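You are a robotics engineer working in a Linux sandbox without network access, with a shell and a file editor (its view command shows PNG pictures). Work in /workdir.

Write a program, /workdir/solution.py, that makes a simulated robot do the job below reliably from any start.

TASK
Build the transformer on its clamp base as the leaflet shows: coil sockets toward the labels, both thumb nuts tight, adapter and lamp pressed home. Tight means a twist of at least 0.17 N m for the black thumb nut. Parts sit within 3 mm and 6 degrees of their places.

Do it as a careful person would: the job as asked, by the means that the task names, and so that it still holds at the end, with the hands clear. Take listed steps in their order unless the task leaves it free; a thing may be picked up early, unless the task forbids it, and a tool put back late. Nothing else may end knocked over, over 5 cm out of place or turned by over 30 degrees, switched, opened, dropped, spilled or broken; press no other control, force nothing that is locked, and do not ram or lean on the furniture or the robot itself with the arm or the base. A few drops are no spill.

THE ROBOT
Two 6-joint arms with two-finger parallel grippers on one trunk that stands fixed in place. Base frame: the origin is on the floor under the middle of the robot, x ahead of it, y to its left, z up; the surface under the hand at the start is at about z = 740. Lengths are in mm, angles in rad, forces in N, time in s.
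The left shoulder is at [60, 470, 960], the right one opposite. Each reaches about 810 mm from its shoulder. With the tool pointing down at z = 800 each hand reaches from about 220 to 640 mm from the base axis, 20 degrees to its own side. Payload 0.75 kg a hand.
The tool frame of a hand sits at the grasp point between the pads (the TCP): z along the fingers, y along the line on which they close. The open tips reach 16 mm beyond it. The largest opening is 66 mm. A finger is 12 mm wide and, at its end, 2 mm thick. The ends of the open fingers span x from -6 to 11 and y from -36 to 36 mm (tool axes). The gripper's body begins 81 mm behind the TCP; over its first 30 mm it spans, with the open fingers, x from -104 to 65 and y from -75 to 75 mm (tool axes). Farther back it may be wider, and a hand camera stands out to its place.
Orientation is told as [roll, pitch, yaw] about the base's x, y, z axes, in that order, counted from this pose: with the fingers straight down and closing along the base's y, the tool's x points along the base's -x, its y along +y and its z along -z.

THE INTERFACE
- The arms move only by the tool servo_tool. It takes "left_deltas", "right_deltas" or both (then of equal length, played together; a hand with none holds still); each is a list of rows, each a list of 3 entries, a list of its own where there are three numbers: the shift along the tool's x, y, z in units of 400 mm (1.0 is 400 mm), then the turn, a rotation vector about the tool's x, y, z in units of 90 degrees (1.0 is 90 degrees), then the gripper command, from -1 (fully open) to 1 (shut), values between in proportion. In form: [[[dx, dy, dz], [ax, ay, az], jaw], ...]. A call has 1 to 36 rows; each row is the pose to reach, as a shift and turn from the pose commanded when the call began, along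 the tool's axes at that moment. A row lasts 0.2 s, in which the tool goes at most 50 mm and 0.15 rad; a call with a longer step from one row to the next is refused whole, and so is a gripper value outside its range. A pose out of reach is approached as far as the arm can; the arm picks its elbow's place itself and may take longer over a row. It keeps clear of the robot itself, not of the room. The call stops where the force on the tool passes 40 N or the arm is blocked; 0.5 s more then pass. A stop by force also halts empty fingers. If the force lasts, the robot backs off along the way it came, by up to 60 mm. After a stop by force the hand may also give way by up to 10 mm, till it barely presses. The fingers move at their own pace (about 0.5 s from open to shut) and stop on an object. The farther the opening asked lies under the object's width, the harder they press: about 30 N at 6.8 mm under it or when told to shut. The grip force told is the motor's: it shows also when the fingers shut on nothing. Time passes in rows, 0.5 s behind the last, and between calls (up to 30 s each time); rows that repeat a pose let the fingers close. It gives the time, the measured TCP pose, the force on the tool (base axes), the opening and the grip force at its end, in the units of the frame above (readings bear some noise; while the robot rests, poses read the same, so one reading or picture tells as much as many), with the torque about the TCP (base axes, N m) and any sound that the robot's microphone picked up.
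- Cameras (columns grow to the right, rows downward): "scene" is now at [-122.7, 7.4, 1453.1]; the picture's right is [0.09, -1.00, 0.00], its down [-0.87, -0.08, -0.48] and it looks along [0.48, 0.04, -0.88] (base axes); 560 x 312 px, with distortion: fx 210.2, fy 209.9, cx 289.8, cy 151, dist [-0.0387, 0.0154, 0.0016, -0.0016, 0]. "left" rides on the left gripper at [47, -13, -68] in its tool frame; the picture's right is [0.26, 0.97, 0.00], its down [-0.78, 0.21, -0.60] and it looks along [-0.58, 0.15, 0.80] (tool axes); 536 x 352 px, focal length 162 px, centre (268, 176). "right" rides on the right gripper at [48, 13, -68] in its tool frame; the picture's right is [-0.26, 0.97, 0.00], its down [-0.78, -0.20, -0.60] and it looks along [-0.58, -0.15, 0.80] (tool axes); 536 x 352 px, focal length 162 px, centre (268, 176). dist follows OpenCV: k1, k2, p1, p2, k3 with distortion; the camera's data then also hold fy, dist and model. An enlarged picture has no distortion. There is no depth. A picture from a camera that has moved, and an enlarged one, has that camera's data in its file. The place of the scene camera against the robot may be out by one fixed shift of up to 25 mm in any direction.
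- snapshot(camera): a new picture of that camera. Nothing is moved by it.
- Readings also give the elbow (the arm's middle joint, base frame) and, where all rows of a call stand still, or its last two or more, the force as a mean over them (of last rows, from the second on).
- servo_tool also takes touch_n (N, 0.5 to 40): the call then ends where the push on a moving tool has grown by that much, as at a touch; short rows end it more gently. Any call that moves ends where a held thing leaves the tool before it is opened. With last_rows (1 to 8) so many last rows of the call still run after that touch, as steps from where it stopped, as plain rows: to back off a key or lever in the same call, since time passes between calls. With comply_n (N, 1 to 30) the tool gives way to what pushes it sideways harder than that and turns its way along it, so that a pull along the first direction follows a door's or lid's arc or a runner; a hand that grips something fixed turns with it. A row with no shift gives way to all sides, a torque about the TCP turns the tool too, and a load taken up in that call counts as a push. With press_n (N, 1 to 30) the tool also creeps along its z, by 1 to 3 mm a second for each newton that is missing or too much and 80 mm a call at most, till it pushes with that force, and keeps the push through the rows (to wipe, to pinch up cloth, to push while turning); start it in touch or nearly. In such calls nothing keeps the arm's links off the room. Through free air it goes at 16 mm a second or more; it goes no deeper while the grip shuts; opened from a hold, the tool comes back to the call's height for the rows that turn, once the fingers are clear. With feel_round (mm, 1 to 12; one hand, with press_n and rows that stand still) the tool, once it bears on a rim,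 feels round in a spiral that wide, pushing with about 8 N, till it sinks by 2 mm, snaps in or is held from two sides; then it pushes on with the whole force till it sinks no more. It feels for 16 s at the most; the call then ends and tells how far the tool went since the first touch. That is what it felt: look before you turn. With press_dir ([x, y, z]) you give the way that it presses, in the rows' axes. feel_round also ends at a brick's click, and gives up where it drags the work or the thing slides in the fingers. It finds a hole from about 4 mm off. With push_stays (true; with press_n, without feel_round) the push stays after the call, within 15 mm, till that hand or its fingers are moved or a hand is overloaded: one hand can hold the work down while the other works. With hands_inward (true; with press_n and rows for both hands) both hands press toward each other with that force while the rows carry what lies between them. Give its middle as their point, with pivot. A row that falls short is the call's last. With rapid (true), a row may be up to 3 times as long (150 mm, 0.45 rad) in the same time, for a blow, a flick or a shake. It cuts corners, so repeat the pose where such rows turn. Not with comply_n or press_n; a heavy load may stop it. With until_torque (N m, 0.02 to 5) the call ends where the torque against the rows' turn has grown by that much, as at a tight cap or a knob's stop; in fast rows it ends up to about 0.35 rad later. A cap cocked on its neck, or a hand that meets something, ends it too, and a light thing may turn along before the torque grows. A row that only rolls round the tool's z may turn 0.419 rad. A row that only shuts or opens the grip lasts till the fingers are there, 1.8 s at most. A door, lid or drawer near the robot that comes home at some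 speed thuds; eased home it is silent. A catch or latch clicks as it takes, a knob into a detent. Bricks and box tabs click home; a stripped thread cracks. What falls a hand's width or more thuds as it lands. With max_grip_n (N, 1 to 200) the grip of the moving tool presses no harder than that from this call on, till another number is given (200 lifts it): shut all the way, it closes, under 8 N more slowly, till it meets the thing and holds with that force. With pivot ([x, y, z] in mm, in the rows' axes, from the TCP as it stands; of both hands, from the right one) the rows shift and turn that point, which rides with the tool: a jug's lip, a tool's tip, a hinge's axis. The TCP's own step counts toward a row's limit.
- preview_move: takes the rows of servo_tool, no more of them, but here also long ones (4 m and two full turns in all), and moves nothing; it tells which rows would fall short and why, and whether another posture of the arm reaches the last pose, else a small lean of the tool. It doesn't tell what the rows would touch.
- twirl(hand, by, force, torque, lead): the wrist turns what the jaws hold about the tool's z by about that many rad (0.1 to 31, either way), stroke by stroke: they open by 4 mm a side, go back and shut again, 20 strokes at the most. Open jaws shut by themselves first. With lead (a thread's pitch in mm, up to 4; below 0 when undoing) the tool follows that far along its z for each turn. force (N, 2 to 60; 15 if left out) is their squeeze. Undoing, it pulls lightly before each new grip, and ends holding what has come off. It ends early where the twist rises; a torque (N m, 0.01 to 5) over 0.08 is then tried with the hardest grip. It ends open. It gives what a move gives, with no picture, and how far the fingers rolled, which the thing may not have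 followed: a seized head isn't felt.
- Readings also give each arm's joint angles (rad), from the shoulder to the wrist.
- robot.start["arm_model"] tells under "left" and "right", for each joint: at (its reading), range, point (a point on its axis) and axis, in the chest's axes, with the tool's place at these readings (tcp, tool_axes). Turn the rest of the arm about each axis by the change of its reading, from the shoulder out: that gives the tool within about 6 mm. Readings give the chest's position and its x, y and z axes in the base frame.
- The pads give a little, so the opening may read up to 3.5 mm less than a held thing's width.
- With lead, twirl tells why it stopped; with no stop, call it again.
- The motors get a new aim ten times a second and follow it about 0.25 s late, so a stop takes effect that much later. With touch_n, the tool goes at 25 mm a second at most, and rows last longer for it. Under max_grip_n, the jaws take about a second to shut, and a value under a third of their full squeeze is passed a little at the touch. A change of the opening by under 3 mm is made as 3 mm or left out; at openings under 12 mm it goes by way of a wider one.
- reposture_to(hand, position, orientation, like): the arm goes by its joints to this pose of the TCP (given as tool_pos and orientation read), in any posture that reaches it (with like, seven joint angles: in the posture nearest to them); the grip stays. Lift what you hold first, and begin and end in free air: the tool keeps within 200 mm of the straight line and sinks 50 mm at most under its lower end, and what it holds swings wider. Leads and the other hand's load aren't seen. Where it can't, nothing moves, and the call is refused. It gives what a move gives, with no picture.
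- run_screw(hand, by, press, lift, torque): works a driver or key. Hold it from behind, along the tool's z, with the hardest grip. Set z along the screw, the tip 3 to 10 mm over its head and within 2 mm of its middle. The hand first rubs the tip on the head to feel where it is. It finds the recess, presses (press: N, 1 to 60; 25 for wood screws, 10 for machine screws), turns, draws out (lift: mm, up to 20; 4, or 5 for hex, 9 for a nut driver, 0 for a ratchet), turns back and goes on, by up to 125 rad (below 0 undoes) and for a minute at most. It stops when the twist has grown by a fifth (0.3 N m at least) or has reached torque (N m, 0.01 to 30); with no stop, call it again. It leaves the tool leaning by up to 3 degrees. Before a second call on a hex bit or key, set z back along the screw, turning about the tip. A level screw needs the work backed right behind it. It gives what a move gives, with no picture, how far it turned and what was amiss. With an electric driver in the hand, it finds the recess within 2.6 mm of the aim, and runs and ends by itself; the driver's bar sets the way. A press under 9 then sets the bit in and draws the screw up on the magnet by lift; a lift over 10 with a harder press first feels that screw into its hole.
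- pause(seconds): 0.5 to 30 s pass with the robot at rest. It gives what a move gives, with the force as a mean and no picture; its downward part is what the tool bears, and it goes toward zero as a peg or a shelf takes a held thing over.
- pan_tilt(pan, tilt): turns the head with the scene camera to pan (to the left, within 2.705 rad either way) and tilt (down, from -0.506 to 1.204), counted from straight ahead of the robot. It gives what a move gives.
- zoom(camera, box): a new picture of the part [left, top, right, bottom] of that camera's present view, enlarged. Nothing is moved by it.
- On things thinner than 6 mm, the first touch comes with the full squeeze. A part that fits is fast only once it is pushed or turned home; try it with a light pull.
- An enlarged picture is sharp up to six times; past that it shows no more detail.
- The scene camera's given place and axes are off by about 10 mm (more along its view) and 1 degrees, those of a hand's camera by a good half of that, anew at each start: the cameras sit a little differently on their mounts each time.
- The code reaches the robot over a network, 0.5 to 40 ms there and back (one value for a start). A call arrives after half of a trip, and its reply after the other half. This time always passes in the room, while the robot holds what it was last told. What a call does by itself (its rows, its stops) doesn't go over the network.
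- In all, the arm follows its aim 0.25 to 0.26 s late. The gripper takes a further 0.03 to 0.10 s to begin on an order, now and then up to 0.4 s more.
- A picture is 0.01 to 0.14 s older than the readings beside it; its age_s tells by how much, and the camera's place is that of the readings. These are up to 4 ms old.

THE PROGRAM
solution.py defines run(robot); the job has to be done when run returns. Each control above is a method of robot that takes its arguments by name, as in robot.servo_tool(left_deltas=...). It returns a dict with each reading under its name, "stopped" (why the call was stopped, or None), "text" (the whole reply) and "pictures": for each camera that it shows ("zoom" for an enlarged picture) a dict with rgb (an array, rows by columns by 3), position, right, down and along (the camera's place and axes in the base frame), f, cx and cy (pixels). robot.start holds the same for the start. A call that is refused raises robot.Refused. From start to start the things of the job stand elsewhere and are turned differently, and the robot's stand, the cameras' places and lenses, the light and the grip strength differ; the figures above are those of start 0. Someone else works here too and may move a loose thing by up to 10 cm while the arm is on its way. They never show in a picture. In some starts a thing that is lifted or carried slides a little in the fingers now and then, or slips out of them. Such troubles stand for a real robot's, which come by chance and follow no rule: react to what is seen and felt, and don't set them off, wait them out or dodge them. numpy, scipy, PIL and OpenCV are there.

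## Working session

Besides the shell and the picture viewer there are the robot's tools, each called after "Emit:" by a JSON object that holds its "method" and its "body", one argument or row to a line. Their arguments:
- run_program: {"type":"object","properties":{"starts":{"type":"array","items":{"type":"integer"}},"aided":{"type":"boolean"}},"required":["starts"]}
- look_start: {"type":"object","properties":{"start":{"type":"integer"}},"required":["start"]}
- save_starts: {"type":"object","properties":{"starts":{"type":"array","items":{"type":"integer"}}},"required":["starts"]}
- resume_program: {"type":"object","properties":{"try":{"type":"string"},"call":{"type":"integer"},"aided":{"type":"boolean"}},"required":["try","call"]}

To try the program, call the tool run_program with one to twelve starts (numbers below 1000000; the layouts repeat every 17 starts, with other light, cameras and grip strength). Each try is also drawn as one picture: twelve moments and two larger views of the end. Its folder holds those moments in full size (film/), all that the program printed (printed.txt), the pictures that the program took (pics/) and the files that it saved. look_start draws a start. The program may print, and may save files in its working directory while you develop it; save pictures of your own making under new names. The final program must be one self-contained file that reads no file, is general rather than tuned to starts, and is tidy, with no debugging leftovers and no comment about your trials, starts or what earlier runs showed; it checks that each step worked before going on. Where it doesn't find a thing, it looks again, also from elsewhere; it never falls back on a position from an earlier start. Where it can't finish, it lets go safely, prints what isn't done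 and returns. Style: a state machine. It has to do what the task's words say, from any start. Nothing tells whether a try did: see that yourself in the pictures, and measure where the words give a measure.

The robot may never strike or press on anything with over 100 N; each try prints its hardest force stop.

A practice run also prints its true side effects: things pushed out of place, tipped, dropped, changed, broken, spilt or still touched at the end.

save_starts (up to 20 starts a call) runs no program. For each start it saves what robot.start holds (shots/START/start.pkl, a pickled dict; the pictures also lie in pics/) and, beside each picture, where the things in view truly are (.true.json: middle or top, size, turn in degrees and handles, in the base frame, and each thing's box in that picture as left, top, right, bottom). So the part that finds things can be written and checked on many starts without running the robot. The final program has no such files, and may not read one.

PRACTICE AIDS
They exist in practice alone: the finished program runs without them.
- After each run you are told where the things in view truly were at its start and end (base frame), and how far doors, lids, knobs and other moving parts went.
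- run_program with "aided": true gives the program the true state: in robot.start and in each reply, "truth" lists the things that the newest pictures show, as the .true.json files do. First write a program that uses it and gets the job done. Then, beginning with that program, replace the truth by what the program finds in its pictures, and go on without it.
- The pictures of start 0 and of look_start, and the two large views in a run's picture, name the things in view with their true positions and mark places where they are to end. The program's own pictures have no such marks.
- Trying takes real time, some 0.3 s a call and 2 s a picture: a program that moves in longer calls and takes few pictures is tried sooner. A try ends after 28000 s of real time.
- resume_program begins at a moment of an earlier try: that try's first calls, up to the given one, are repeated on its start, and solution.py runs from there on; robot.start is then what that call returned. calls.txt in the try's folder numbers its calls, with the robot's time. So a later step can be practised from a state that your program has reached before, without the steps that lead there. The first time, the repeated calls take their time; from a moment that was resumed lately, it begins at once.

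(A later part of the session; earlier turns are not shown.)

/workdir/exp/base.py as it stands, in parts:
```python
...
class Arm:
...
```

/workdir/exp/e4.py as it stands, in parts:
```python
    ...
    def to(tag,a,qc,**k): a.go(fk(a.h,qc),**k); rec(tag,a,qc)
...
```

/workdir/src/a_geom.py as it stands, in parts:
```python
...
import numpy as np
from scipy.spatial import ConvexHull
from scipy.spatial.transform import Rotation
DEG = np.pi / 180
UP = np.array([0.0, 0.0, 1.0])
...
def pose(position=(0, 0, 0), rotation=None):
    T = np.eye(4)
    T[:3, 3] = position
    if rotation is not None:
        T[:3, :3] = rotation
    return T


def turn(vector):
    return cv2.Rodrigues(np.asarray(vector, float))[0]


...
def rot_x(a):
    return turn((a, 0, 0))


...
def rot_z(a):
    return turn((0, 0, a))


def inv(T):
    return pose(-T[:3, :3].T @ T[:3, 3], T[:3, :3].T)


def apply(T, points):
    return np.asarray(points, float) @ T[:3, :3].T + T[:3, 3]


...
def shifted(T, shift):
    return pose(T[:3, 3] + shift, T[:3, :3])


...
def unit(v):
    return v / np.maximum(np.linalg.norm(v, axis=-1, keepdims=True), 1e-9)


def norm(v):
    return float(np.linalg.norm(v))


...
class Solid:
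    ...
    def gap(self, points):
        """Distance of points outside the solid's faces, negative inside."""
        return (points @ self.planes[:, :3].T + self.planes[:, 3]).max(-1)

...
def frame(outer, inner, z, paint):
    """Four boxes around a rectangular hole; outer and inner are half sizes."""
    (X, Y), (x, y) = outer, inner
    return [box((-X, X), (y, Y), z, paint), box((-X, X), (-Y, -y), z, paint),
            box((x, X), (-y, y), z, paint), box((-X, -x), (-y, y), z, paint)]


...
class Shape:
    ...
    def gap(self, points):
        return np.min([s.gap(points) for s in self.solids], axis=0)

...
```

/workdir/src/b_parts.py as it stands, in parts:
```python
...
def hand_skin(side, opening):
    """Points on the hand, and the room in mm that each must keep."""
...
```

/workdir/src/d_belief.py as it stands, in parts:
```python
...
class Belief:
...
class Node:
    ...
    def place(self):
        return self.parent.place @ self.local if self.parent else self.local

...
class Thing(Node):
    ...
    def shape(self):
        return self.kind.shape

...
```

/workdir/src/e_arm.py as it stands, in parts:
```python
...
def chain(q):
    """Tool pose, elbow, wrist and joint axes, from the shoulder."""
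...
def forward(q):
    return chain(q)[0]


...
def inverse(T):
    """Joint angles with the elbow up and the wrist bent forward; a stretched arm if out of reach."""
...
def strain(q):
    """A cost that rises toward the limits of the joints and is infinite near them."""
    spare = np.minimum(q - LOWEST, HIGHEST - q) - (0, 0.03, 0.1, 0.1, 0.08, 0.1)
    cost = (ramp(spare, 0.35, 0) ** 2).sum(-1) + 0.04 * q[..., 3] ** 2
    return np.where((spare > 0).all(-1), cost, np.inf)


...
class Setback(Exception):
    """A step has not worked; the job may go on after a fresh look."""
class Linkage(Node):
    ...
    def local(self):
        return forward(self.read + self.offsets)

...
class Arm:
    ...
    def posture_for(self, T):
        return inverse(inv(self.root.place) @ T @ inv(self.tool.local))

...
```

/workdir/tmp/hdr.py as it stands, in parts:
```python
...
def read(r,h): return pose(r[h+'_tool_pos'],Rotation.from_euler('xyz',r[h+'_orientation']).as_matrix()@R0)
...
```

```bash
cd /workdir && cat > src/f_plan.py <<'E'


# ---------------------------------------------------------------------------
# Free space, as a map of heights
# ---------------------------------------------------------------------------

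class Ground:
    """The height of the table and the things on it, for each square mm."""

    CORNER, SIZE = np.array([100, -620]), np.array([800, 1280])
    ROBOT_PLATFORM = 165, 835.0

    def __init__(self, things):
        self.heights = np.full(self.SIZE, TABLE_TOP, np.float32)
        self.heights[:self.ROBOT_PLATFORM[0] - self.CORNER[0]] = self.ROBOT_PLATFORM[1]
        for thing in things:
            for solid in thing.shape.solids:
                self._raise(solid, thing.place)

    def _raise(self, solid, T):
        corners = self.cell(apply(T, solid.corners))
        (x0, y0), (x1, y1) = corners.min(0), corners.max(0) + 1
        x, y = np.arange(x0, x1)[:, None] + self.CORNER[0], np.arange(y0, y1) + self.CORNER[1]
        top, bottom = np.inf, -np.inf
        for a, b, c, d in solid.planes @ inv(T):
            level = -(a * x + b * y + d) / (max(c, 1e-6) if c >= 0 else min(c, -1e-6))
            top, bottom = (np.minimum(top, level), bottom) if c >= 0 else (top, np.maximum(bottom, level))
        patch = self.heights[x0:x1, y0:y1]
        np.maximum(patch, np.where(top > bottom, top, 0), out=patch)

    def cell(self, points):
        return np.clip((points[..., :2] - self.CORNER + 0.5).astype(np.int32), 0, self.SIZE - 1)

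    def under(self, points):
        cell = self.cell(points)
        return self.heights[cell[..., 0], cell[..., 1]]

    def settle(self, kind, T):
        """The pose in which a thing dropped at T comes to rest, and whether it lies flat there."""
        for _ in range(3):
            points, centre = apply(T, kind.skin), apply(T, kind.balance)
            floor = self.under(points)
            if np.ptp(floor) < 0.5 and _ == 0:
                return shifted(T, UP * (floor - points[:, 2]).max()), True
            levers = np.c_[np.ones(len(points)), (points - centre)[:, :2]]
            lift, a, b = linprog([1, 0, 0], -levers, points[:, 2] - floor, bounds=[(None, None)] + [(-0.15, 0.15)] * 2).x
            T = pose(centre + lift * UP, turn((b, -a, 0))) @ pose(-centre) @ T
        return T, False


class Space(Ground):
    """The ground grown by several margins, to test points for the room they have."""

    ROOMS = np.array([1, 3, 6, 9, 12, 18, 36, 48, 60, 72])

    def __init__(self, things):
        super().__init__(things)
        grown, layers = self.heights, []
        cross, square = (cv2.getStructuringElement(shape, (3, 3)) for shape in (cv2.MORPH_CROSS, cv2.MORPH_RECT))
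        for room in range(1, self.ROOMS[-1] + 1):
            grown = cv2.dilate(grown, square) + 1 if room % 3 == 1 else np.maximum(cv2.dilate(grown, cross), grown + 1)
            if room in self.ROOMS:
                layers.append((grown * 16).astype(np.int16))
        self.layers = np.stack(layers).ravel()

    def cramped(self, points, room, wider=0):
        """Which points have less than their room; wider goes that many layers further."""
        layer = np.clip(np.searchsorted(self.ROOMS, room) + wider, 0, len(self.ROOMS) - 1)
        cell = self.cell(points)
        return self.layers[(layer * self.SIZE[0] + cell[..., 0]) * self.SIZE[1] + cell[..., 1]] > 16 * points[..., 2]


def carried(T, points):
    """The points of a body at each of the poses T."""
    return points.astype(np.float32) @ np.swapaxes(T[:, :3, :3], 1, 2).astype(np.float32) + T[:, None, :3, 3].astype(np.float32)


def body(arm, q, opening):
    """Points on the hand and along the forearm for each of the postures, and the room they need."""
    T, elbow, wrist, _ = chain(q)
    skin, room = hand_skin(arm.side, 2 * round(opening / 2 + 0.3))
    hand = carried(arm.root.place @ T, np.vstack([skin, [(0, 0, -150), (0, 0, -175)]]))
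    forearm = apply(arm.root.place, wrist[:, None] + np.linspace(0, 1, 8)[:, None] * (elbow - wrist)[:, None])
    return np.concatenate([hand, forearm.astype(np.float32)], 1), np.r_[room, 36, 36, np.full(8, 48)]


def posture_costs(space, arm, T, opening, lift):
    """What it costs to stand at each tool pose and to rise from it by lift; infinite if that cannot be."""
    q, raised = arm.posture_for(T), T.copy()
    raised[:, 2, 3] += lift
    above = arm.posture_for(raised)
    cost = np.maximum(strain(q), strain(above)) + np.where(np.abs(q - above).max(1) < 0.7, 0, np.inf)
    possible = np.flatnonzero(np.isfinite(cost))
    for batch in np.array_split(possible, len(possible) // 1000 + 1):
        points, room = body(arm, q[batch], opening)
        hit = space.cramped(points, room).any(1)
        cost[batch[hit]] = np.inf
        points = points[~hit]
        cost[batch[~hit]] += 0.1 * np.sqrt(space.cramped(points, room, 1).sum(1)) + 0.04 * np.sqrt(space.cramped(points, room, 2).sum(1))
    return cost


# ---------------------------------------------------------------------------
# Paths through free space
# ---------------------------------------------------------------------------

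def raised(arm, q, height):
    """The posture with the hand higher up, drawn in toward the shoulder where it must be."""
    T = shifted(forward(q), height * UP)
    wrist = T[:3, 3] - HAND_LENGTH * T[:3, 2]
    limit = np.sqrt(max(max(585, norm(chain(q)[2])) ** 2 - wrist[2] ** 2, 1))
    T[:2, 3] -= unit(wrist[:2]) * max(norm(wrist[:2]) - limit, 0)
    return np.clip(inverse(T), np.minimum(LOWEST, q), np.maximum(HIGHEST, q))


def plan_path(space, arm, goal):
    """Waypoints from the arm's posture to goal that keep the hand and its load clear."""
    start = arm.posture
    load = apply(arm.load.local, arm.load.kind.skin) if arm.load else np.zeros((0, 3))

    def crowding(a, b):
        """For postures from a to b: whether the arm is cramped, and whether it is near anything."""
        q = np.linspace(a, b, int(norm((b - a) * (600, 600, 450, 230, 230, 120)) / 6) + 2)
        points, room = body(arm, q, arm.opening)
        points = np.concatenate([points, carried(arm.root.place @ forward(q), load)], 1)
        room = np.r_[room, np.ones(len(load))]
        return space.cramped(points, room, -1).any(1), space.cramped(points, np.maximum(room + 6, 12)).any(1)

    def exits(q):
        """Lists of waypoints that lead from q into the open."""
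        found = [] if crowding(q, q)[1][0] else [[q]]
        way = [q]
        for height in (25, 55, 95, 145, 205):
            way = way + [raised(arm, q, height)]
            hit, near = crowding(way[-2], way[-1])
            if hit[2:].any():
                break
            if not near[-1]:
                straight = not crowding(q, way[-1])[0][2:].any() and height < 60
                found.append([q, way[-1]] if straight else [q, way[1], way[-1]] if len(way) < 5 else [q, way[2], way[-1]])
        return found

    def length(way):
        return sum(norm((b - a) * (500, 500, 300, 200, 200, 120)) + 40 for a, b in zip(way, way[1:]))

    pairs = sorted(itertools.product(exits(start), exits(goal)), key=lambda p: length(p[0] + p[1][::-1]))
    random = np.random.default_rng(0)
    for out, into in pairs:
        if not crowding(out[-1], into[-1])[1].any():
            return out[1:] + into[::-1]
    for attempt in range(300 if pairs else 0):
        out, into = pairs[random.integers(len(pairs))]
        detour = random.normal((0, -0.3, 0.15, 0, 0, 0), (0.2, 0.25, 0.25, 0.4, 0.4, 0.5)) * (0.5 + attempt / 100)
        via = np.clip((out[-1] + into[-1]) / 2 + detour, LOWEST + 0.1, HIGHEST - 0.1)
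        if not crowding(out[-1], via)[1].any() and not crowding(via, into[-1])[1].any():
            return out[1:] + [via] + into[::-1]
    raise Setback(f"no free path for the {arm.side} arm")


# ---------------------------------------------------------------------------
# Choosing a grasp, and where to set a part down if one grasp cannot do it all
# ---------------------------------------------------------------------------

GRASP_PLAY, RELEASE_PLAY = 10.0, 6.0


class Grasps:
    """All the ways to hold a kind of part: tool poses in the part's frame."""

    def __init__(self, kind):
        rows = []
        for point, axis, width, cost in kind.grips:
            first = unit(np.cross(axis, UP if abs(axis[2]) < 0.5 else X_AXIS))
            for angle, side, depth in itertools.product(np.arange(48) * 7.5 * DEG, SIDES, (6.5, 3.0)):
                z, y = turn(angle * axis) @ first, side * axis
                R = np.c_[np.cross(y, z), y, z]
                rows.append((pose(point + R @ (depth * UP - FINGERTIP), R), point, width, cost + (6.5 - depth) / 7))
        self.kind, self._usable = kind, {}
        self.tool, self.point, self.width, self.cost = map(np.array, zip(*rows))

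    def usable(self, up):
        """The grasps that can be taken from above while the part's direction up is up, and their costs."""
        key = tuple(np.round(up, 2) + 0.0)
        if key not in self._usable:
            axis, upright = self.tool[:, :3, 1], -self.tool[:, :3, 2] @ up
            index = np.flatnonzero((np.abs(axis @ up) < 0.5) & (upright > 0.2))
            index = index[[self._fits(i, up) for i in index]] if len(index) else index
            twist = (np.cross(self.kind.balance - self.point[index], up) * axis[index]).sum(1) * self.kind.weight
            cost = self.cost[index] + 0.7 * (1 - upright[index]) + (twist / 70) ** 2 + 4 * (axis[index] @ up) ** 2
            self._usable[key] = index, cost
        return self._usable[key]

    def _fits(self, i, up):
        skin, room = hand_skin("left", self.width[i])
        points = apply(self.tool[i], skin)
        rise = unit(up - (up @ self.tool[i, :3, 1]) * self.tool[i, :3, 1])
        points = np.vstack([points + height * rise for height in (0, 15, 35)])
        near = np.linalg.norm(points - self.kind.shape.middle, axis=1) < self.kind.shape.radius + 6
        return (self.kind.shape.gap(points[near]) > np.tile(np.where(room > 3, 5, -0.1), 3)[near]).all()


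grasps_of = functools.lru_cache(Grasps)


def hold_costs(space, arms, kind, places, play, lift, wanted=None):
    """Costs, for each place, of each pair of an arm and a grasp."""
    grasps = grasps_of(kind)
    usable = [grasps.usable(T[2, :3]) for T in places]
    at = np.concatenate([np.full(len(index), k) for k, (index, _) in enumerate(usable)])
    index, own = (np.concatenate(column) for column in zip(*usable))
    costs = np.full((len(places), len(arms), len(grasps.tool)), np.inf, np.float32)
    for (a, arm), width in itertools.product(enumerate(arms), set(grasps.width)):
        some = (grasps.width[index] == width) & (True if wanted is None else wanted[a, index])
        T = np.asarray(places)[at[some]] @ grasps.tool[index[some]]
        costs[at[some], a, index[some]] = own[some] + posture_costs(space, arm, T, width + play, lift)
    return costs


def nearest_twin(kind, R, to):
    """The turn R or one that looks the same, whichever tips the part least from the turn to."""
    return max((R @ twin for twin in kind.twins), key=lambda other: other[2] @ to[2] + 0.01 * np.trace(other.T @ to))


def resting_places(space, kind, turns):
    """Poses in which the part can be set down on free patches of the board."""
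    free = (np.abs(space.heights - BOARD_TOP) < 0.3).astype(np.uint8)
    room = cv2.distanceTransform(free, cv2.DIST_L2, 3)[::5, ::5]
    cells = np.stack(np.indices(room.shape), -1) * 5 + space.CORNER
    farthest = np.max([np.linalg.norm(cells - shoulder[:2], axis=2) for shoulder in SHOULDERS.values()], 0)
    merit = np.where(room > 12, np.minimum(room, 45) - farthest / 6, -np.inf)
    places = []
    for _ in range(14):
        if not np.isfinite(merit.max()):
            break
        spot = cells[np.unravel_index(merit.argmax(), merit.shape)]
        merit[np.linalg.norm(cells - spot, axis=2) < 22 + len(places) / len(turns) / 3] = -np.inf
        for R, yaw in itertools.product(turns, np.arange(18) * 20 * DEG):
            R = rot_z(yaw) @ R
            T = pose(np.r_[spot - (R @ kind.shape.middle)[:2], BOARD_TOP - (kind.skin @ R[2]).min()], R)
            skin = apply(T, kind.skin)
            if space.under(skin).min() > BOARD_TOP - 1 and not space.cramped(skin * (1, 1, 0) + (BOARD_TOP + 7) * UP, 6).any():
                places.append(T)
    return places


class Transfer:
    """One pick and place: who takes the part how, and where it goes (None: to its goal)."""

    def __init__(self, arm, grasp, width, rest, twin):
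        self.arm, self.grasp, self.width, self.rest, self.twin = arm, grasp, width, rest, twin


def plan_transfer(space, arms, step):
    """The first transfer of the cheapest chain that brings the step's part to its goal."""
    kind, now, regrasp = step.part.kind, step.part.place, 2.5
    grasps = grasps_of(kind)
    taking = hold_costs(space, arms, kind, [now], GRASP_PLAY, 40)[0] + step.grudges(grasps, arms)
    goals = [step.goal @ pose(rotation=twin) for twin in kind.twins]
    ending = hold_costs(space, arms, kind, goals, RELEASE_PLAY, step.depth + 14)
    ending += np.array([step.awkwardness(goal @ grasps.tool) for goal in goals])[:, None]
    to_go = ending.min(0)
    total = taking + to_go
    a, g = np.unravel_index(total.argmin(), total.shape)
    best, transfer = total[a, g], Transfer(arms[a], grasps.tool[g], grasps.width[g], None, kind.twins[ending[:, a, g].argmin()])
    if best < taking.min() + to_go.min() + regrasp or np.isinf(taking.min() + to_go.min()):
        return transfer if np.isfinite(best) else None

    turns = [nearest_twin(kind, R, now[:3, :3]) for R in kind.rests]
    nearest = max(range(len(turns)), key=lambda k: turns[k][2] @ now[2, :3])
    for chosen, wanted in (([turns[k] for k in {0, nearest}], np.isfinite(taking) | np.isfinite(to_go)), (turns, None)):
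        places = resting_places(space, kind, chosen)
        if not places:
            continue
        holding = hold_costs(space, arms, kind, places, GRASP_PLAY, 40, wanted)
        onward = to_go
        for _ in range(1 if wanted is not None else 3):
            from_place = (holding + onward).min((1, 2)) + regrasp
            setting_down = holding + from_place[:, None, None]
            onward = np.minimum(to_go, setting_down.min(0))
        total = taking + setting_down
        p, a, g = np.unravel_index(total.argmin(), total.shape)
        if total[p, a, g] < best:
            return Transfer(arms[a], grasps.tool[g], grasps.width[g], places[p], None)
        if np.isfinite(best):
            return transfer
    return None
E
sed -i 's/^from scipy.spatial import ConvexHull/from scipy.optimize import linprog\nfrom scipy.spatial import ConvexHull/' src/a_geom.py
cat > tmp/tplan.py <<'E'
import time,json,pickle,sys
for f in 'a_geom b_parts c_vision d_belief e_arm f_plan'.split(): exec(compile(open(f'/workdir/src/{f}.py').read(),f,'exec'))
np.set_printoptions(precision=2,suppress=True,linewidth=200)
class Step:
    def __init__(s,part,base,off,depth): s.part,s.depth=part,depth; s.goal=base.place@pose(off)
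    def grudges(s,g,a): return 0
    def awkwardness(s,T):
        if s.part.kind is NUT: lean=np.arccos(np.clip(-T[:,2,2],-1,1))/DEG; return np.where(lean<16,lean/5,np.inf)
        return np.zeros(len(T))
NAMES={'horseshoe core':CORE,'iron yoke':YOKE,'clamp bar':BAR,'blue coil':BLUE_COIL,'red coil':RED_COIL,'black thumb nut':NUT,'coax adapter':ADAPTER,'white lamp module':LAMP,'clamp base':BASE,'transformer kit board':BOARD,'transformer leaflet':LEAFLET}
def layout(s,flip=1):
    st=pickle.load(open(f'shots/{s}/start.pkl','rb')); rb=type('R',(),dict(start=st)); B=Belief(); arms=[Arm(rb,h,B) for h in('left','right')]
    th=[]
    for t in json.load(open(f'shots/{s}/pics/000_scene.true.json'))['things']:
        if t['name'] not in NAMES: continue
        k=NAMES[t['name']]; x=Thing(B,t['name'],k); R=rot_z(t['yaw']*DEG)@(rot_x(flip*90*DEG) if t['tilt']>45 else LEVEL)
        x.local=pose(t['centre']-R@k.shape.middle,R); th.append(x)
        if k is BOARD: x.local[2,3]=749
        if k is BASE: x.local[2,3]=749
    G=Ground([t for t in th if t.kind is BOARD])
    for t in th:
        if t.kind not in (BOARD,BASE,LEAFLET) and not (t.kind is ADAPTER and t.local[2,2]>.9): t.local=G.settle(t.kind,t.local)[0]
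    return arms,th
if __name__=='__main__':
  for s in map(int,sys.argv[2:]):
    arms,th=layout(s,int(sys.argv[1])); get=lambda k:[t for t in th if t.kind is k]; base=get(BASE)[0]; nuts=sorted(get(NUT),key=lambda t:-t.place[1,3])
    steps=[Step(get(CORE)[0],base,(0,0,47),19),Step(get(BLUE_COIL)[0],base,(-35,0,54),50),Step(get(RED_COIL)[0],base,(35,0,54),50),Step(get(YOKE)[0],base,(0,0,92),0),Step(get(BAR)[0],base,(0,0,108),25),Step(nuts[0],base,(-82,0,121),15),Step(nuts[1],base,(82,0,121),15),Step(get(ADAPTER)[0],base,(-35,-36.5,65.5),15),Step(get(LAMP)[0],base,(35,-36.5,65.5),15)]
    out=[];t0=time.time()
    for st in steps:
        txt=st.part.name.split()[-1][:4]+':'
        for k in range(4):
            sp=Space([t for t in th if t is not st.part]); tr=plan_transfer(sp,arms,st)
            if tr is None: txt+='FAIL'; break
            A=st.part.place@tr.grasp; st.part.local=tr.rest if tr.rest is not None else st.goal@pose(rotation=tr.twin); Z=st.part.place@tr.grasp
            f=lambda T:'%d%s'%(np.arccos(min(1,-T[2,2]))/DEG,'^' if T[2,0]>.05 else 'v' if T[2,0]<-.05 else '')
            txt+=tr.arm.side[0].upper()+f(A)+'>'+f(Z)+' '
            if tr.rest is None: break
        st.part.local=st.goal; out.append(txt)
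    print(s,round(time.time()-t0),'s',' '.join(out),flush=True)
E
(python tmp/tplan.py 1 0 1 2 3 4 5 6 7 8 > tmp/o1.txt 2>&1 &  python tmp/tplan.py -1 9 10 11 12 13 14 15 16 3 4 > tmp/o2.txt 2>&1; wait); cat tmp/o1.txt tmp/o2.txt
```

```text
0 6 s core:L7^>7^  coil:R45^>45^  coil:R14v>14v L14^>14^  yoke:L0>0  bar:L0>0  nut:R0>0 L0>0  nut:R7v>7v  adap:R17>7^ L37v>52^  modu:L41v>37^ 
1 3 s core:L30v>30v  coil:R45^>45^  coil:R35^>29^  yoke:FAIL bar:L30^>30^  nut:R0>0 L0>0  nut:R7v>7v  adap:R29^>60v  modu:R22^>67v 
2 3 s core:L14^>14^  coil:R45^>45^  coil:R31^>45^  yoke:L29^>29^  bar:L30^>30^  nut:R0>0 L0>0  nut:R7v>7v  adap:R52v>52v  modu:R37^>52v 
3 3 s core:R37v>52^  coil:R22^>22^  coil:R29v>29v  yoke:L22^>22^  bar:L30^>30^  nut:R0>0 L0>0  nut:R0>0  adap:R37^>52v  modu:R0>0 R37^>52v 
4 5 s core:L15^>14^ L45v>45^  coil:R45^>45^  coil:R29^>29^  yoke:L0>0  bar:L0>0  nut:R30v>30v L0>0  nut:R7v>7v  adap:R19^>15^ L37v>52^  modu:R22^>22^ R37^>52v 
5 4 s core:L7^>7^  coil:L37v>37v  coil:R29^>29^  yoke:L7^>7^  bar:L0>0  nut:R14v>14v L0>0  nut:R0>0 L0>0  adap:R7^>7^ L29^>60v  modu:FAIL
6 3 s core:L7^>7^  coil:R45^>45^  coil:R30^>29^  yoke:L0>0  bar:L0>0  nut:R0>0 L0>0  nut:R7^>7^  adap:FAIL modu:FAIL
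7 4 s core:L7^>7^  coil:R7v>7v L0>0  coil:R29^>29^  yoke:L0>0  bar:L0>0  nut:R19v>45v L0>0  nut:R7v>7v  adap:R7^>7^ L37v>52^  modu:R7^>7^ L29^>60v 
8 3 s core:L7v>7v  coil:R45^>45^  coil:R29^>29^  yoke:L0>0  bar:L0>0  nut:R22v>22v L0>0  nut:R7v>7v  adap:R7^>7^ L37v>52^  modu:FAIL
9 4 s core:L7^>7^  coil:R45^>45^  coil:R37v>45v  yoke:L0>0  bar:L0>0  nut:R14^>14^ L0>0  nut:R7v>7v  adap:R8^>7^ L37v>52^  modu:R17^>52v 
10 4 s core:L30v>30v  coil:R14^>14^ L7^>7^  coil:R60v>60v  yoke:L0>0  bar:L7^>7^  nut:L15v>15v  nut:R0>0 L14v>14v  adap:R18v>7^ L29v>60^  modu:FAIL
11 3 s core:L7v>7v  coil:R45^>45^  coil:R46^>45^  yoke:L0>0  bar:L0>0  nut:R25v>0 L0>0  nut:R7v>7v  adap:R7^>7^ L37v>52^  modu:L22v>22v R37^>52v 
12 2 s core:L7v>7v  coil:R45^>45^  coil:R30^>29^  yoke:L0>0  bar:L0>0  nut:R30v>29v L0>0  nut:R7v>7v  adap:FAIL modu:FAIL
13 4 s core:L7^>7^  coil:R7v>7v L0>0  coil:R38^>37^  yoke:L0>0  bar:L0>0  nut:R29v>29v L0>0  nut:R7v>7v  adap:R8^>7^ L37v>52^  modu:R48v>60^ 
14 2 s core:L30v>30v  coil:R22^>22^  coil:R8v>0  yoke:FAIL bar:L30^>30^  nut:L0>0  nut:R0>0  adap:R50v>52^  modu:R11^>22^ R37^>52v 
15 3 s core:L22^>67v  coil:R45^>45^  coil:R29^>29^  yoke:L0>0  bar:L0>0  nut:L0>0  nut:R7v>7v  adap:R26v>0 L29v>60^  modu:R30^>30^ R37^>52v 
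16 4 s core:L30^>30^  coil:R37^>37^  coil:R23v>30v R29^>29^  yoke:L30^>30^  bar:L30^>30^  nut:R0>0 L0>0  nut:R7v>7v  adap:R19^>60v  modu:R22^>67v 
3 4 s core:FAIL coil:R22^>22^  coil:R29v>29v  yoke:L22^>22^  bar:L30^>30^  nut:R0>0 L0>0  nut:R0>0  adap:R37^>52v  modu:R0>0 R37v>52^ 
4 3 s core:L37v>52^  coil:R45^>45^  coil:R29^>29^  yoke:L0>0  bar:L0>0  nut:R30v>30v L0>0  nut:R7v>7v  adap:R21^>15^ L37v>52^  modu:R37^>52v 
```

```bash
cd /workdir && ls && wc -l src/*.py
```

```text
exp
pics
runs
shots
solution.py
src
start0
tmp
tools.py
  200 src/a_geom.py
  175 src/b_parts.py
  197 src/c_vision.py
   96 src/d_belief.py
  255 src/e_arm.py
  286 src/f_plan.py
 1209 total
```

```bash
cd /workdir && cat src/a_geom.py src/b_parts.py
```

```text
import functools
import itertools

import cv2
import numpy as np
from scipy.optimize import linprog
from scipy.spatial import ConvexHull
from scipy.spatial.transform import Rotation

DEG = np.pi / 180
UP = np.array([0.0, 0.0, 1.0])


# ---------------------------------------------------------------------------
# Poses: 4 x 4 matrices in mm. A small change of a pose is a 6-vector
# (shift, rotation vector) along the pose's own axes.
# ---------------------------------------------------------------------------

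def pose(position=(0, 0, 0), rotation=None):
    T = np.eye(4)
    T[:3, 3] = position
    if rotation is not None:
        T[:3, :3] = rotation
    return T


def turn(vector):
    return cv2.Rodrigues(np.asarray(vector, float))[0]


def turn_of(R):
    return Rotation.from_matrix(R[:3, :3]).as_rotvec()


def rot_x(a):
    return turn((a, 0, 0))


def rot_y(a):
    return turn((0, a, 0))


def rot_z(a):
    return turn((0, 0, a))


def inv(T):
    return pose(-T[:3, :3].T @ T[:3, 3], T[:3, :3].T)


def apply(T, points):
    return np.asarray(points, float) @ T[:3, :3].T + T[:3, 3]


def nudge(T, change):
    return T @ pose(change[:3], turn(change[3:]))


def change_between(A, B):
    D = inv(A) @ B
    return np.r_[D[:3, 3], turn_of(D)]


def shifted(T, shift):
    return pose(T[:3, 3] + shift, T[:3, :3])


def adjoint(T):
    """Carries a small change from the frame T into the frame in which T is given."""
    R, p = T[:3, :3], T[:3, 3]
    A = np.zeros((6, 6))
    A[:3, :3] = A[3:, 3:] = R
    A[:3, 3:] = np.cross(p, R.T).T
    return A


def spread(shift, angle, axes=np.eye(3)):
    """Covariance of a pose from deviations (mm, degrees) along the rows of axes."""
    A = np.kron(np.eye(2), axes[:3, :3])
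    return A.T @ np.diag(np.r_[np.ones(3) * shift, np.ones(3) * angle * DEG] ** 2) @ A


def unit(v):
    return v / np.maximum(np.linalg.norm(v, axis=-1, keepdims=True), 1e-9)


def norm(v):
    return float(np.linalg.norm(v))


def ramp(x, zero, one):
    return np.clip((x - zero) / (one - zero), 0, 1)


# ---------------------------------------------------------------------------
# Shapes: unions of convex solids, with sample points along their edges
# ---------------------------------------------------------------------------

class Solid:
    def __init__(self, corners, paint=None, rounding=0.0, smooth=False):
        self.corners = np.array(corners, float)
        self.paint, self.rounding, self.smooth = paint, rounding, smooth
        planes = ConvexHull(self.corners).equations
        _, first = np.unique(np.round(planes, 4) + 0.0, axis=0, return_index=True)
        self.planes = planes[first]
        self.middle = (self.corners.min(0) + self.corners.max(0)) / 2
        self.radius = np.linalg.norm(self.corners - self.middle, axis=1).max()

    def gap(self, points):
        """Distance of points outside the solid's faces, negative inside."""
        return (points @ self.planes[:, :3].T + self.planes[:, 3]).max(-1)

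    def edges(self):
        on = np.abs(self.corners @ self.planes[:, :3].T + self.planes[:, 3]) < 1e-4
        for i, j in zip(*np.nonzero(np.triu(on.T.astype(int) @ on, 1) >= 2)):
            ends = self.corners[on[:, i] & on[:, j]]
            yield ends[0], ends[-1], self.planes[i, :3], self.planes[j, :3]

    def hides(self, eye, points, margin):
        """Which points lie behind the solid, grown by margin, as seen from eye."""
        at_eye = self.planes[:, :3] @ eye + self.planes[:, 3] - margin
        rate = (points - eye) @ self.planes[:, :3].T
        t = -at_eye / np.where(np.abs(rate) < 1e-9, 1e-9, rate)
        enter = np.where(rate < 0, t, 0).max(1)
        leave = np.where(rate >= 0, t, 1).min(1)
        return np.maximum(enter, 0) < np.minimum(leave, 1)


def box(x, y, z, paint=None, rounding=0.0):
    return Solid(list(itertools.product(x, y, z)), paint, rounding)


def circle(x, y, z, radius, n=24):
    a = np.arange(n) * 2 * np.pi / n
    return np.c_[x + radius * np.cos(a), y + radius * np.sin(a), np.full(n, float(z))]


def lathe(x, y, profile, paint, n=20):
    return Solid(np.vstack([circle(x, y, z, r, n) for z, r in profile]), paint, smooth=True)


def frame(outer, inner, z, paint):
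    """Four boxes around a rectangular hole; outer and inner are half sizes."""
    (X, Y), (x, y) = outer, inner
    return [box((-X, X), (y, Y), z, paint), box((-X, X), (-Y, -y), z, paint),
            box((x, X), (-y, y), z, paint), box((-X, -x), (-y, y), z, paint)]


def rectangle(x, y, z):
    return np.array([(x[0], y[0], z), (x[1], y[0], z), (x[1], y[1], z), (x[0], y[1], z)], float)


def along(a, b, step):
    n = max(1, int(norm(b - a) / step + 0.37))
    return a + np.outer((np.arange(n) + 0.5) / n, b - a)


class Shape:
    """Solids and marks. A mark is (outline, normal, paint inside, paint outside)."""

    def __init__(self, solids, marks=(), step=1.5):
        self.solids, self.marks = solids, marks
        self.corners = np.vstack([s.corners for s in solids])
        self.middle = (self.corners.min(0) + self.corners.max(0)) / 2
        self.radius = np.linalg.norm(self.corners - self.middle, axis=1).max()
        rows = [row for solid in solids if solid.paint for row in self._solid_edges(solid, step)]
        for outline, normal, inside, outside in marks:
            normal = np.array(normal, float)
            for a, b in zip(outline, np.roll(outline, -1, 0)):
                out = np.cross(unit(b - a), normal)
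                out *= np.sign(out @ (a - outline.mean(0)))
                rows += [(p, unit(b - a), normal, normal, out, 0, False, inside, outside)
                         for p in along(a, b, step)]
        if rows:
            (self.point, self.tangent, self.face1, self.face2, self.out, self.rounding,
             self.smooth, self.inside, self.outside) = map(np.array, zip(*rows))

    def _solid_edges(self, solid, step):
        others = [s for s in self.solids if s is not solid]
        for a, b, n1, n2 in solid.edges():
            points, out = along(a, b, step), unit(n1 + n2)
            free = np.ones(len(points), bool)
            for side in (unit(n1 - n2), unit(n2 - n1), out):
                for other in others:
                    free &= other.gap(points + 0.2 * side + 0.05 * out) > 0
            smooth = solid.smooth and n1 @ n2 > 0.6
            for p in points[free]:
                yield p, unit(b - a), n1, n2, out, solid.rounding, smooth, solid.paint, ""

    def gap(self, points):
        return np.min([s.gap(points) for s in self.solids], axis=0)

    def hides(self, eye, points, margin):
        rays, hidden = unit(points - eye), np.zeros(len(points), bool)
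        for solid in self.solids:
            to = solid.middle - eye
            near = (to @ to - (rays @ to) ** 2 < (solid.radius + abs(margin) + 1) ** 2) & ~hidden
            if near.any():
                hidden[near] = solid.hides(eye, points[near], margin)
        return hidden


# ---------------------------------------------------------------------------
# The kit. On the board and the base, x runs from the blue label to the red
# one and the labels lie toward -y.
# ---------------------------------------------------------------------------

TABLE_TOP, BOARD_TOP = 740.0, 749.0
POST_X, LEG_X, PIN_X, SOCKET_Y = 82.0, 35.0, 9.5, -36.5
POCKET_FLOOR, STUD_TOP = 12.0, 128.0
SIDES = (-1, 1)
LEVEL = np.eye(3)
HALF_TURN = [LEVEL, rot_z(np.pi)]
BRICK_TURNS = HALF_TURN + [rot_x(np.pi), rot_y(np.pi)]
X_AXIS, Y_AXIS, Z_AXIS = np.eye(3)


class Kind:
    """A sort of thing.

    colours: paints by which it is found.  rests: turns in which it can lie on a table.
    twins: turns that leave it the same.  grips: (point, closing axis, width, cost)."""

    def __init__(self, shape, colours, rests=(LEVEL,), twins=(LEVEL,), grips=(), weight=0.0, balance=(0, 0, 0)):
        self.shape, self.colours, self.rests, self.twins, self.grips = shape, colours, rests, twins, grips
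        self.weight, self.balance = weight, np.array(balance, float)
        _, first = np.unique((shape.point / 4).round(), axis=0, return_index=True)
        boxes = [s.corners for s in shape.solids if not s.smooth]
        self.skin = np.vstack([shape.point[first]] + boxes)


def make_board():
    solids = [box((-310, 310), (-135, 135), (-9, 0), "wood", 0.5), box((185, 285), (74, 106), (0, 20))]
    solids += [box((x - 3.5, x + 3.5), (63, 111), (0, 10)) for x in (-250, -140)]
    return Kind(Shape(solids, step=4), ["wood"])


def make_leaflet():
    tent = Solid([(x, y, z) for x in (-210, 210) for y, z in ((-96, 0), (96, 0), (0, 265))], "white")
    return Kind(Shape([tent], step=5), ["white"])


def make_base():
    solids = [box((-100, 100), (-52, 52), (0, 12), "navy", 1.0)]
    solids += frame((58.7, 24.4), (45.7, 10.7), (12, 30.7), "navy")
    for side in SIDES:
        solids += [lathe(side * POST_X, 0, [(12, 6), (103.3, 6)], "steel"),
                   lathe(side * POST_X, 0, [(103.3, 2.9), (STUD_TOP - 1, 2.9), (STUD_TOP, 1.9)], "steel")]
    marks = [(rectangle((-95.4, 95.4), (-49.3, -26.7), 12), UP, "white", "navy"),
             (rectangle((-92.2, -4.1), (-46.9, -29.2), 12), UP, "blue", "white"),
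             (rectangle((4.1, 92.2), (-46.9, -29.2), 12), UP, "red", "white")]
    return Kind(Shape(solids, marks, step=2), ["navy", "red", "white"])


def make_core():
    solids = [box((-45, 45), (-10, 10), (-35, -15), "iron")]
    solids += [box((x - 10, x + 10), (-10, 10), (-15, 35), "iron") for x in (-LEG_X, LEG_X)]
    grips = [((side * LEG_X, 0, z), X_AXIS, 20, 0) for side in SIDES for z in (0, 10, 22)]
    grips += [((x, 0, -25), Z_AXIS, 20, 0.3) for x in (-8, 0, 8)] + [((0, 0, -22), Y_AXIS, 20, 0.5)]
    grips += [((side * LEG_X, 0, 0), Y_AXIS, 20, 0.5) for side in SIDES]
    return Kind(Shape(solids), ["iron"], [LEVEL, rot_x(90 * DEG), rot_y(90 * DEG), rot_x(np.pi)],
                HALF_TURN, grips, weight=5.8, balance=(0, 0, -6.6))


def make_yoke():
    twins = [rot_x(k * 90 * DEG) @ twin for k in range(4) for twin in HALF_TURN]
    grips = [((x, 0, 0), axis, 20, 0) for x in (-24, -12, 0, 12, 24) for axis in (Y_AXIS, Z_AXIS)]
    return Kind(Shape([box((-45, 45), (-10, 10), (-10, 10), "iron", 0.5)]), ["iron"],
                [LEVEL, rot_y(90 * DEG)], twins, grips, weight=2.8)


def make_bar():
    marks = [(circle(side * POST_X, 0, 5 * face, 3.75, 16), face * UP, "steel", "white")
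             for side in SIDES for face in SIDES]
    marks += [(rectangle((-92, 92), (-11, 11), 5 * face), face * UP, "white", "steel") for face in SIDES]
    grips = [((x, 0, 0), axis, width, abs(x) / 60)
             for x in (-36, -18, 0, 18, 36) for axis, width in ((Y_AXIS, 22), (Z_AXIS, 10))]
    return Kind(Shape([box((-92, 92), (-11, 11), (-5, 5), "steel", 0.5)], marks), ["white"],
                [LEVEL, rot_x(90 * DEG)], BRICK_TURNS, grips, weight=1.1)


def make_coil(colour):
    bore = (10.75, 10.75)
    solids = frame((23, 23), bore, (18.8, 22), colour) + frame((23, 23), bore, (-22, -18.8), colour)
    solids += frame((21.4, 21.4), bore, (-18.8, 18.8), "copper")
    solids += [box((-23, 23), (-48, -23.2), (-22, 0.5), colour, 0.7)]
    marks = [(circle(side * PIN_X, SOCKET_Y, 0.5, radius, 16), UP, inside, outside) for side in SIDES
             for radius, inside, outside in ((2.35, "black", "white"), (3.7, "white", colour))]
    grips = [((0, y, z), X_AXIS, 46, cost) for y, z, cost in ((-4, 16, 0), (-4, 5, 0), (-35, -9, 0.3))]
    grips += [((0, 0, 16), Y_AXIS, 46, 0), ((0, 0, 12), Y_AXIS, 46, 0)]
    grips += [((x, y, 0), Z_AXIS, 44, 0.3) for x, y in ((-16, 0), (16, 0), (0, 16))]
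    rests = [LEVEL, rot_x(np.pi), rot_y(90 * DEG), rot_y(-90 * DEG), rot_x(-90 * DEG), rot_x(90 * DEG)]
    return Kind(Shape(solids, marks), [colour, "copper"], rests, [LEVEL], grips, weight=1.2, balance=(0, -4, -1))


def make_module(colour, head):
    solids = [box((-17, 17), (-8.5, 8.5), (-11, 11), colour, 1.2)] + head
    solids += [lathe(side * PIN_X, 0, [(-26, 0.8), (-24.5, 1.9), (-11, 1.9)], "steel", 12) for side in SIDES]
    grips = [((0, 0, z), X_AXIS, 34, abs(z) / 20) for z in (0, 3)] + [((0, 0, 3), Y_AXIS, 17, 0.3)]
    return Kind(Shape(solids, step=1), [colour], [rot_x(90 * DEG), rot_y(90 * DEG)], HALF_TURN, grips, weight=0.2)


def make_adapter():
    return make_module("black", [lathe(0, 0, [(11, 6), (14, 6)], "steel"),
                                 lathe(0, 0, [(14, 4.8), (25.3, 4.8)], "steel")])


def make_lamp():
    bulb = [(23 + 6.1 * np.sin(a), 6.1 * np.cos(a)) for a in np.linspace(-1.2, 1.2, 6)]
    return make_module("white", [lathe(0, 0, [(11, 5), (17, 5)], "steel"), lathe(0, 0, bulb, "bulb", 12)])


def make_nut():
    marks = [(circle(0, 0, 7.5 * face, 3.35, 16), face * UP, "steel", "black") for face in SIDES]
    twins = [rot_z(k * 30 * DEG) @ flip for k in range(12) for flip in (LEVEL, rot_x(np.pi))]
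    grips = [((0, 0, 0), rot_z(k * 30 * DEG)[:, 0], 24.4, 0) for k in range(6)]
    grips += [(rot_z(k * 30 * DEG) @ (0, 4, 0), Z_AXIS, 15, 0.3) for k in range(12)]
    return Kind(Shape([lathe(0, 0, [(-7.5, 12.3), (7.5, 12.3)], "black", 24)], marks, step=1), ["black"],
                [LEVEL, rot_x(90 * DEG)], twins, grips, weight=0.1)


BOARD, LEAFLET, BASE = make_board(), make_leaflet(), make_base()
CORE, YOKE, BAR, NUT = make_core(), make_yoke(), make_bar(), make_nut()
BLUE_COIL, RED_COIL, ADAPTER, LAMP = make_coil("blue"), make_coil("red"), make_adapter(), make_lamp()
HOLDER_SLOTS = [pose((x, 90, 31)) for x in (209, 261)]


# ---------------------------------------------------------------------------
# The hand, in tool axes
# ---------------------------------------------------------------------------

FULL_OPENING = 66.0
FINGERTIP = np.array([3.2, 0.0, 16.4])
# Cross-sections of a finger: z, half width inside, half width outside, inner y, outer y.
FINGER_SECTIONS = np.array([(16.4, 4.95, 4.95, 0.33, 1.65), (-48, 27.9, 18.4, 6.4, 29.4), (-78, 26, 24, 6.4, 30)])


def finger_section(z, side, opening):
    inner, outer, near, far = (np.interp(-z, -FINGER_SECTIONS[:, 0], column) for column in FINGER_SECTIONS.T[1:])
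    return np.array([(FINGERTIP[0] + x, side * (opening / 2 + y), z)
                     for x, y in ((-inner, near), (inner, near), (outer, far), (-outer, far))])


@functools.lru_cache(32)
def fingers(opening):
    """The fingers as the hand's camera sees them."""
    solids = []
    for side in SIDES:
        tip, slim, wide, root = (finger_section(z, side, opening) for z in (16.4, -20, -48, -78))
        knuckle = [(3 + 26 * np.cos(a), side * (opening / 2 + y), -54 + 26 * np.sin(a))
                   for a in np.arange(12) * 30 * DEG for y in (7, 30)]
        solids += [Solid(np.vstack([tip, slim]), "finger"), Solid(np.vstack([slim, wide])),
                   Solid(np.vstack([root, knuckle]))]
    return Shape(solids, step=0.8)


def box_skin(x, y, z, step=15):
    grid = np.array(list(itertools.product(*(np.linspace(a, b, int(np.ceil((b - a) / step)) + 1) for a, b in (x, y, z)))))
    return grid[np.isclose(grid[:, :, None], np.array([x, y, z])).any(2).sum(1) >= 2]


@functools.lru_cache(64)
def hand_skin(side, opening):
    """Points on the hand, and the room in mm that each must keep."""
    parts = []
    for z in (16.4, 13, 9, 4, -2, -8, -15, -22, -30, -39, -48, -58, -68):
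        for finger in SIDES:
            ring = finger_section(z, finger, opening)
            if z < 0:
                ring = np.vstack([ring, (ring + np.roll(ring, 1, 0))[1:] / 2])
            parts.append((ring, 1 if z > 0 else 3))
    camera_y = (-26, -6) if side == "left" else (6, 26)
    parts += [(box_skin((-17, 31), (-76, 76), (-101, -77)), 6), (box_skin((-41, 11), (-22, 22), (-136, -102), 18), 6),
              (box_skin((-116, -41), (-21, 21), (-141, -99)), 6), (box_skin((42, 64), camera_y, (-96, -72), 12), 6)]
    return np.vstack([p for p, _ in parts]), np.concatenate([np.full(len(p), room) for p, room in parts])
```

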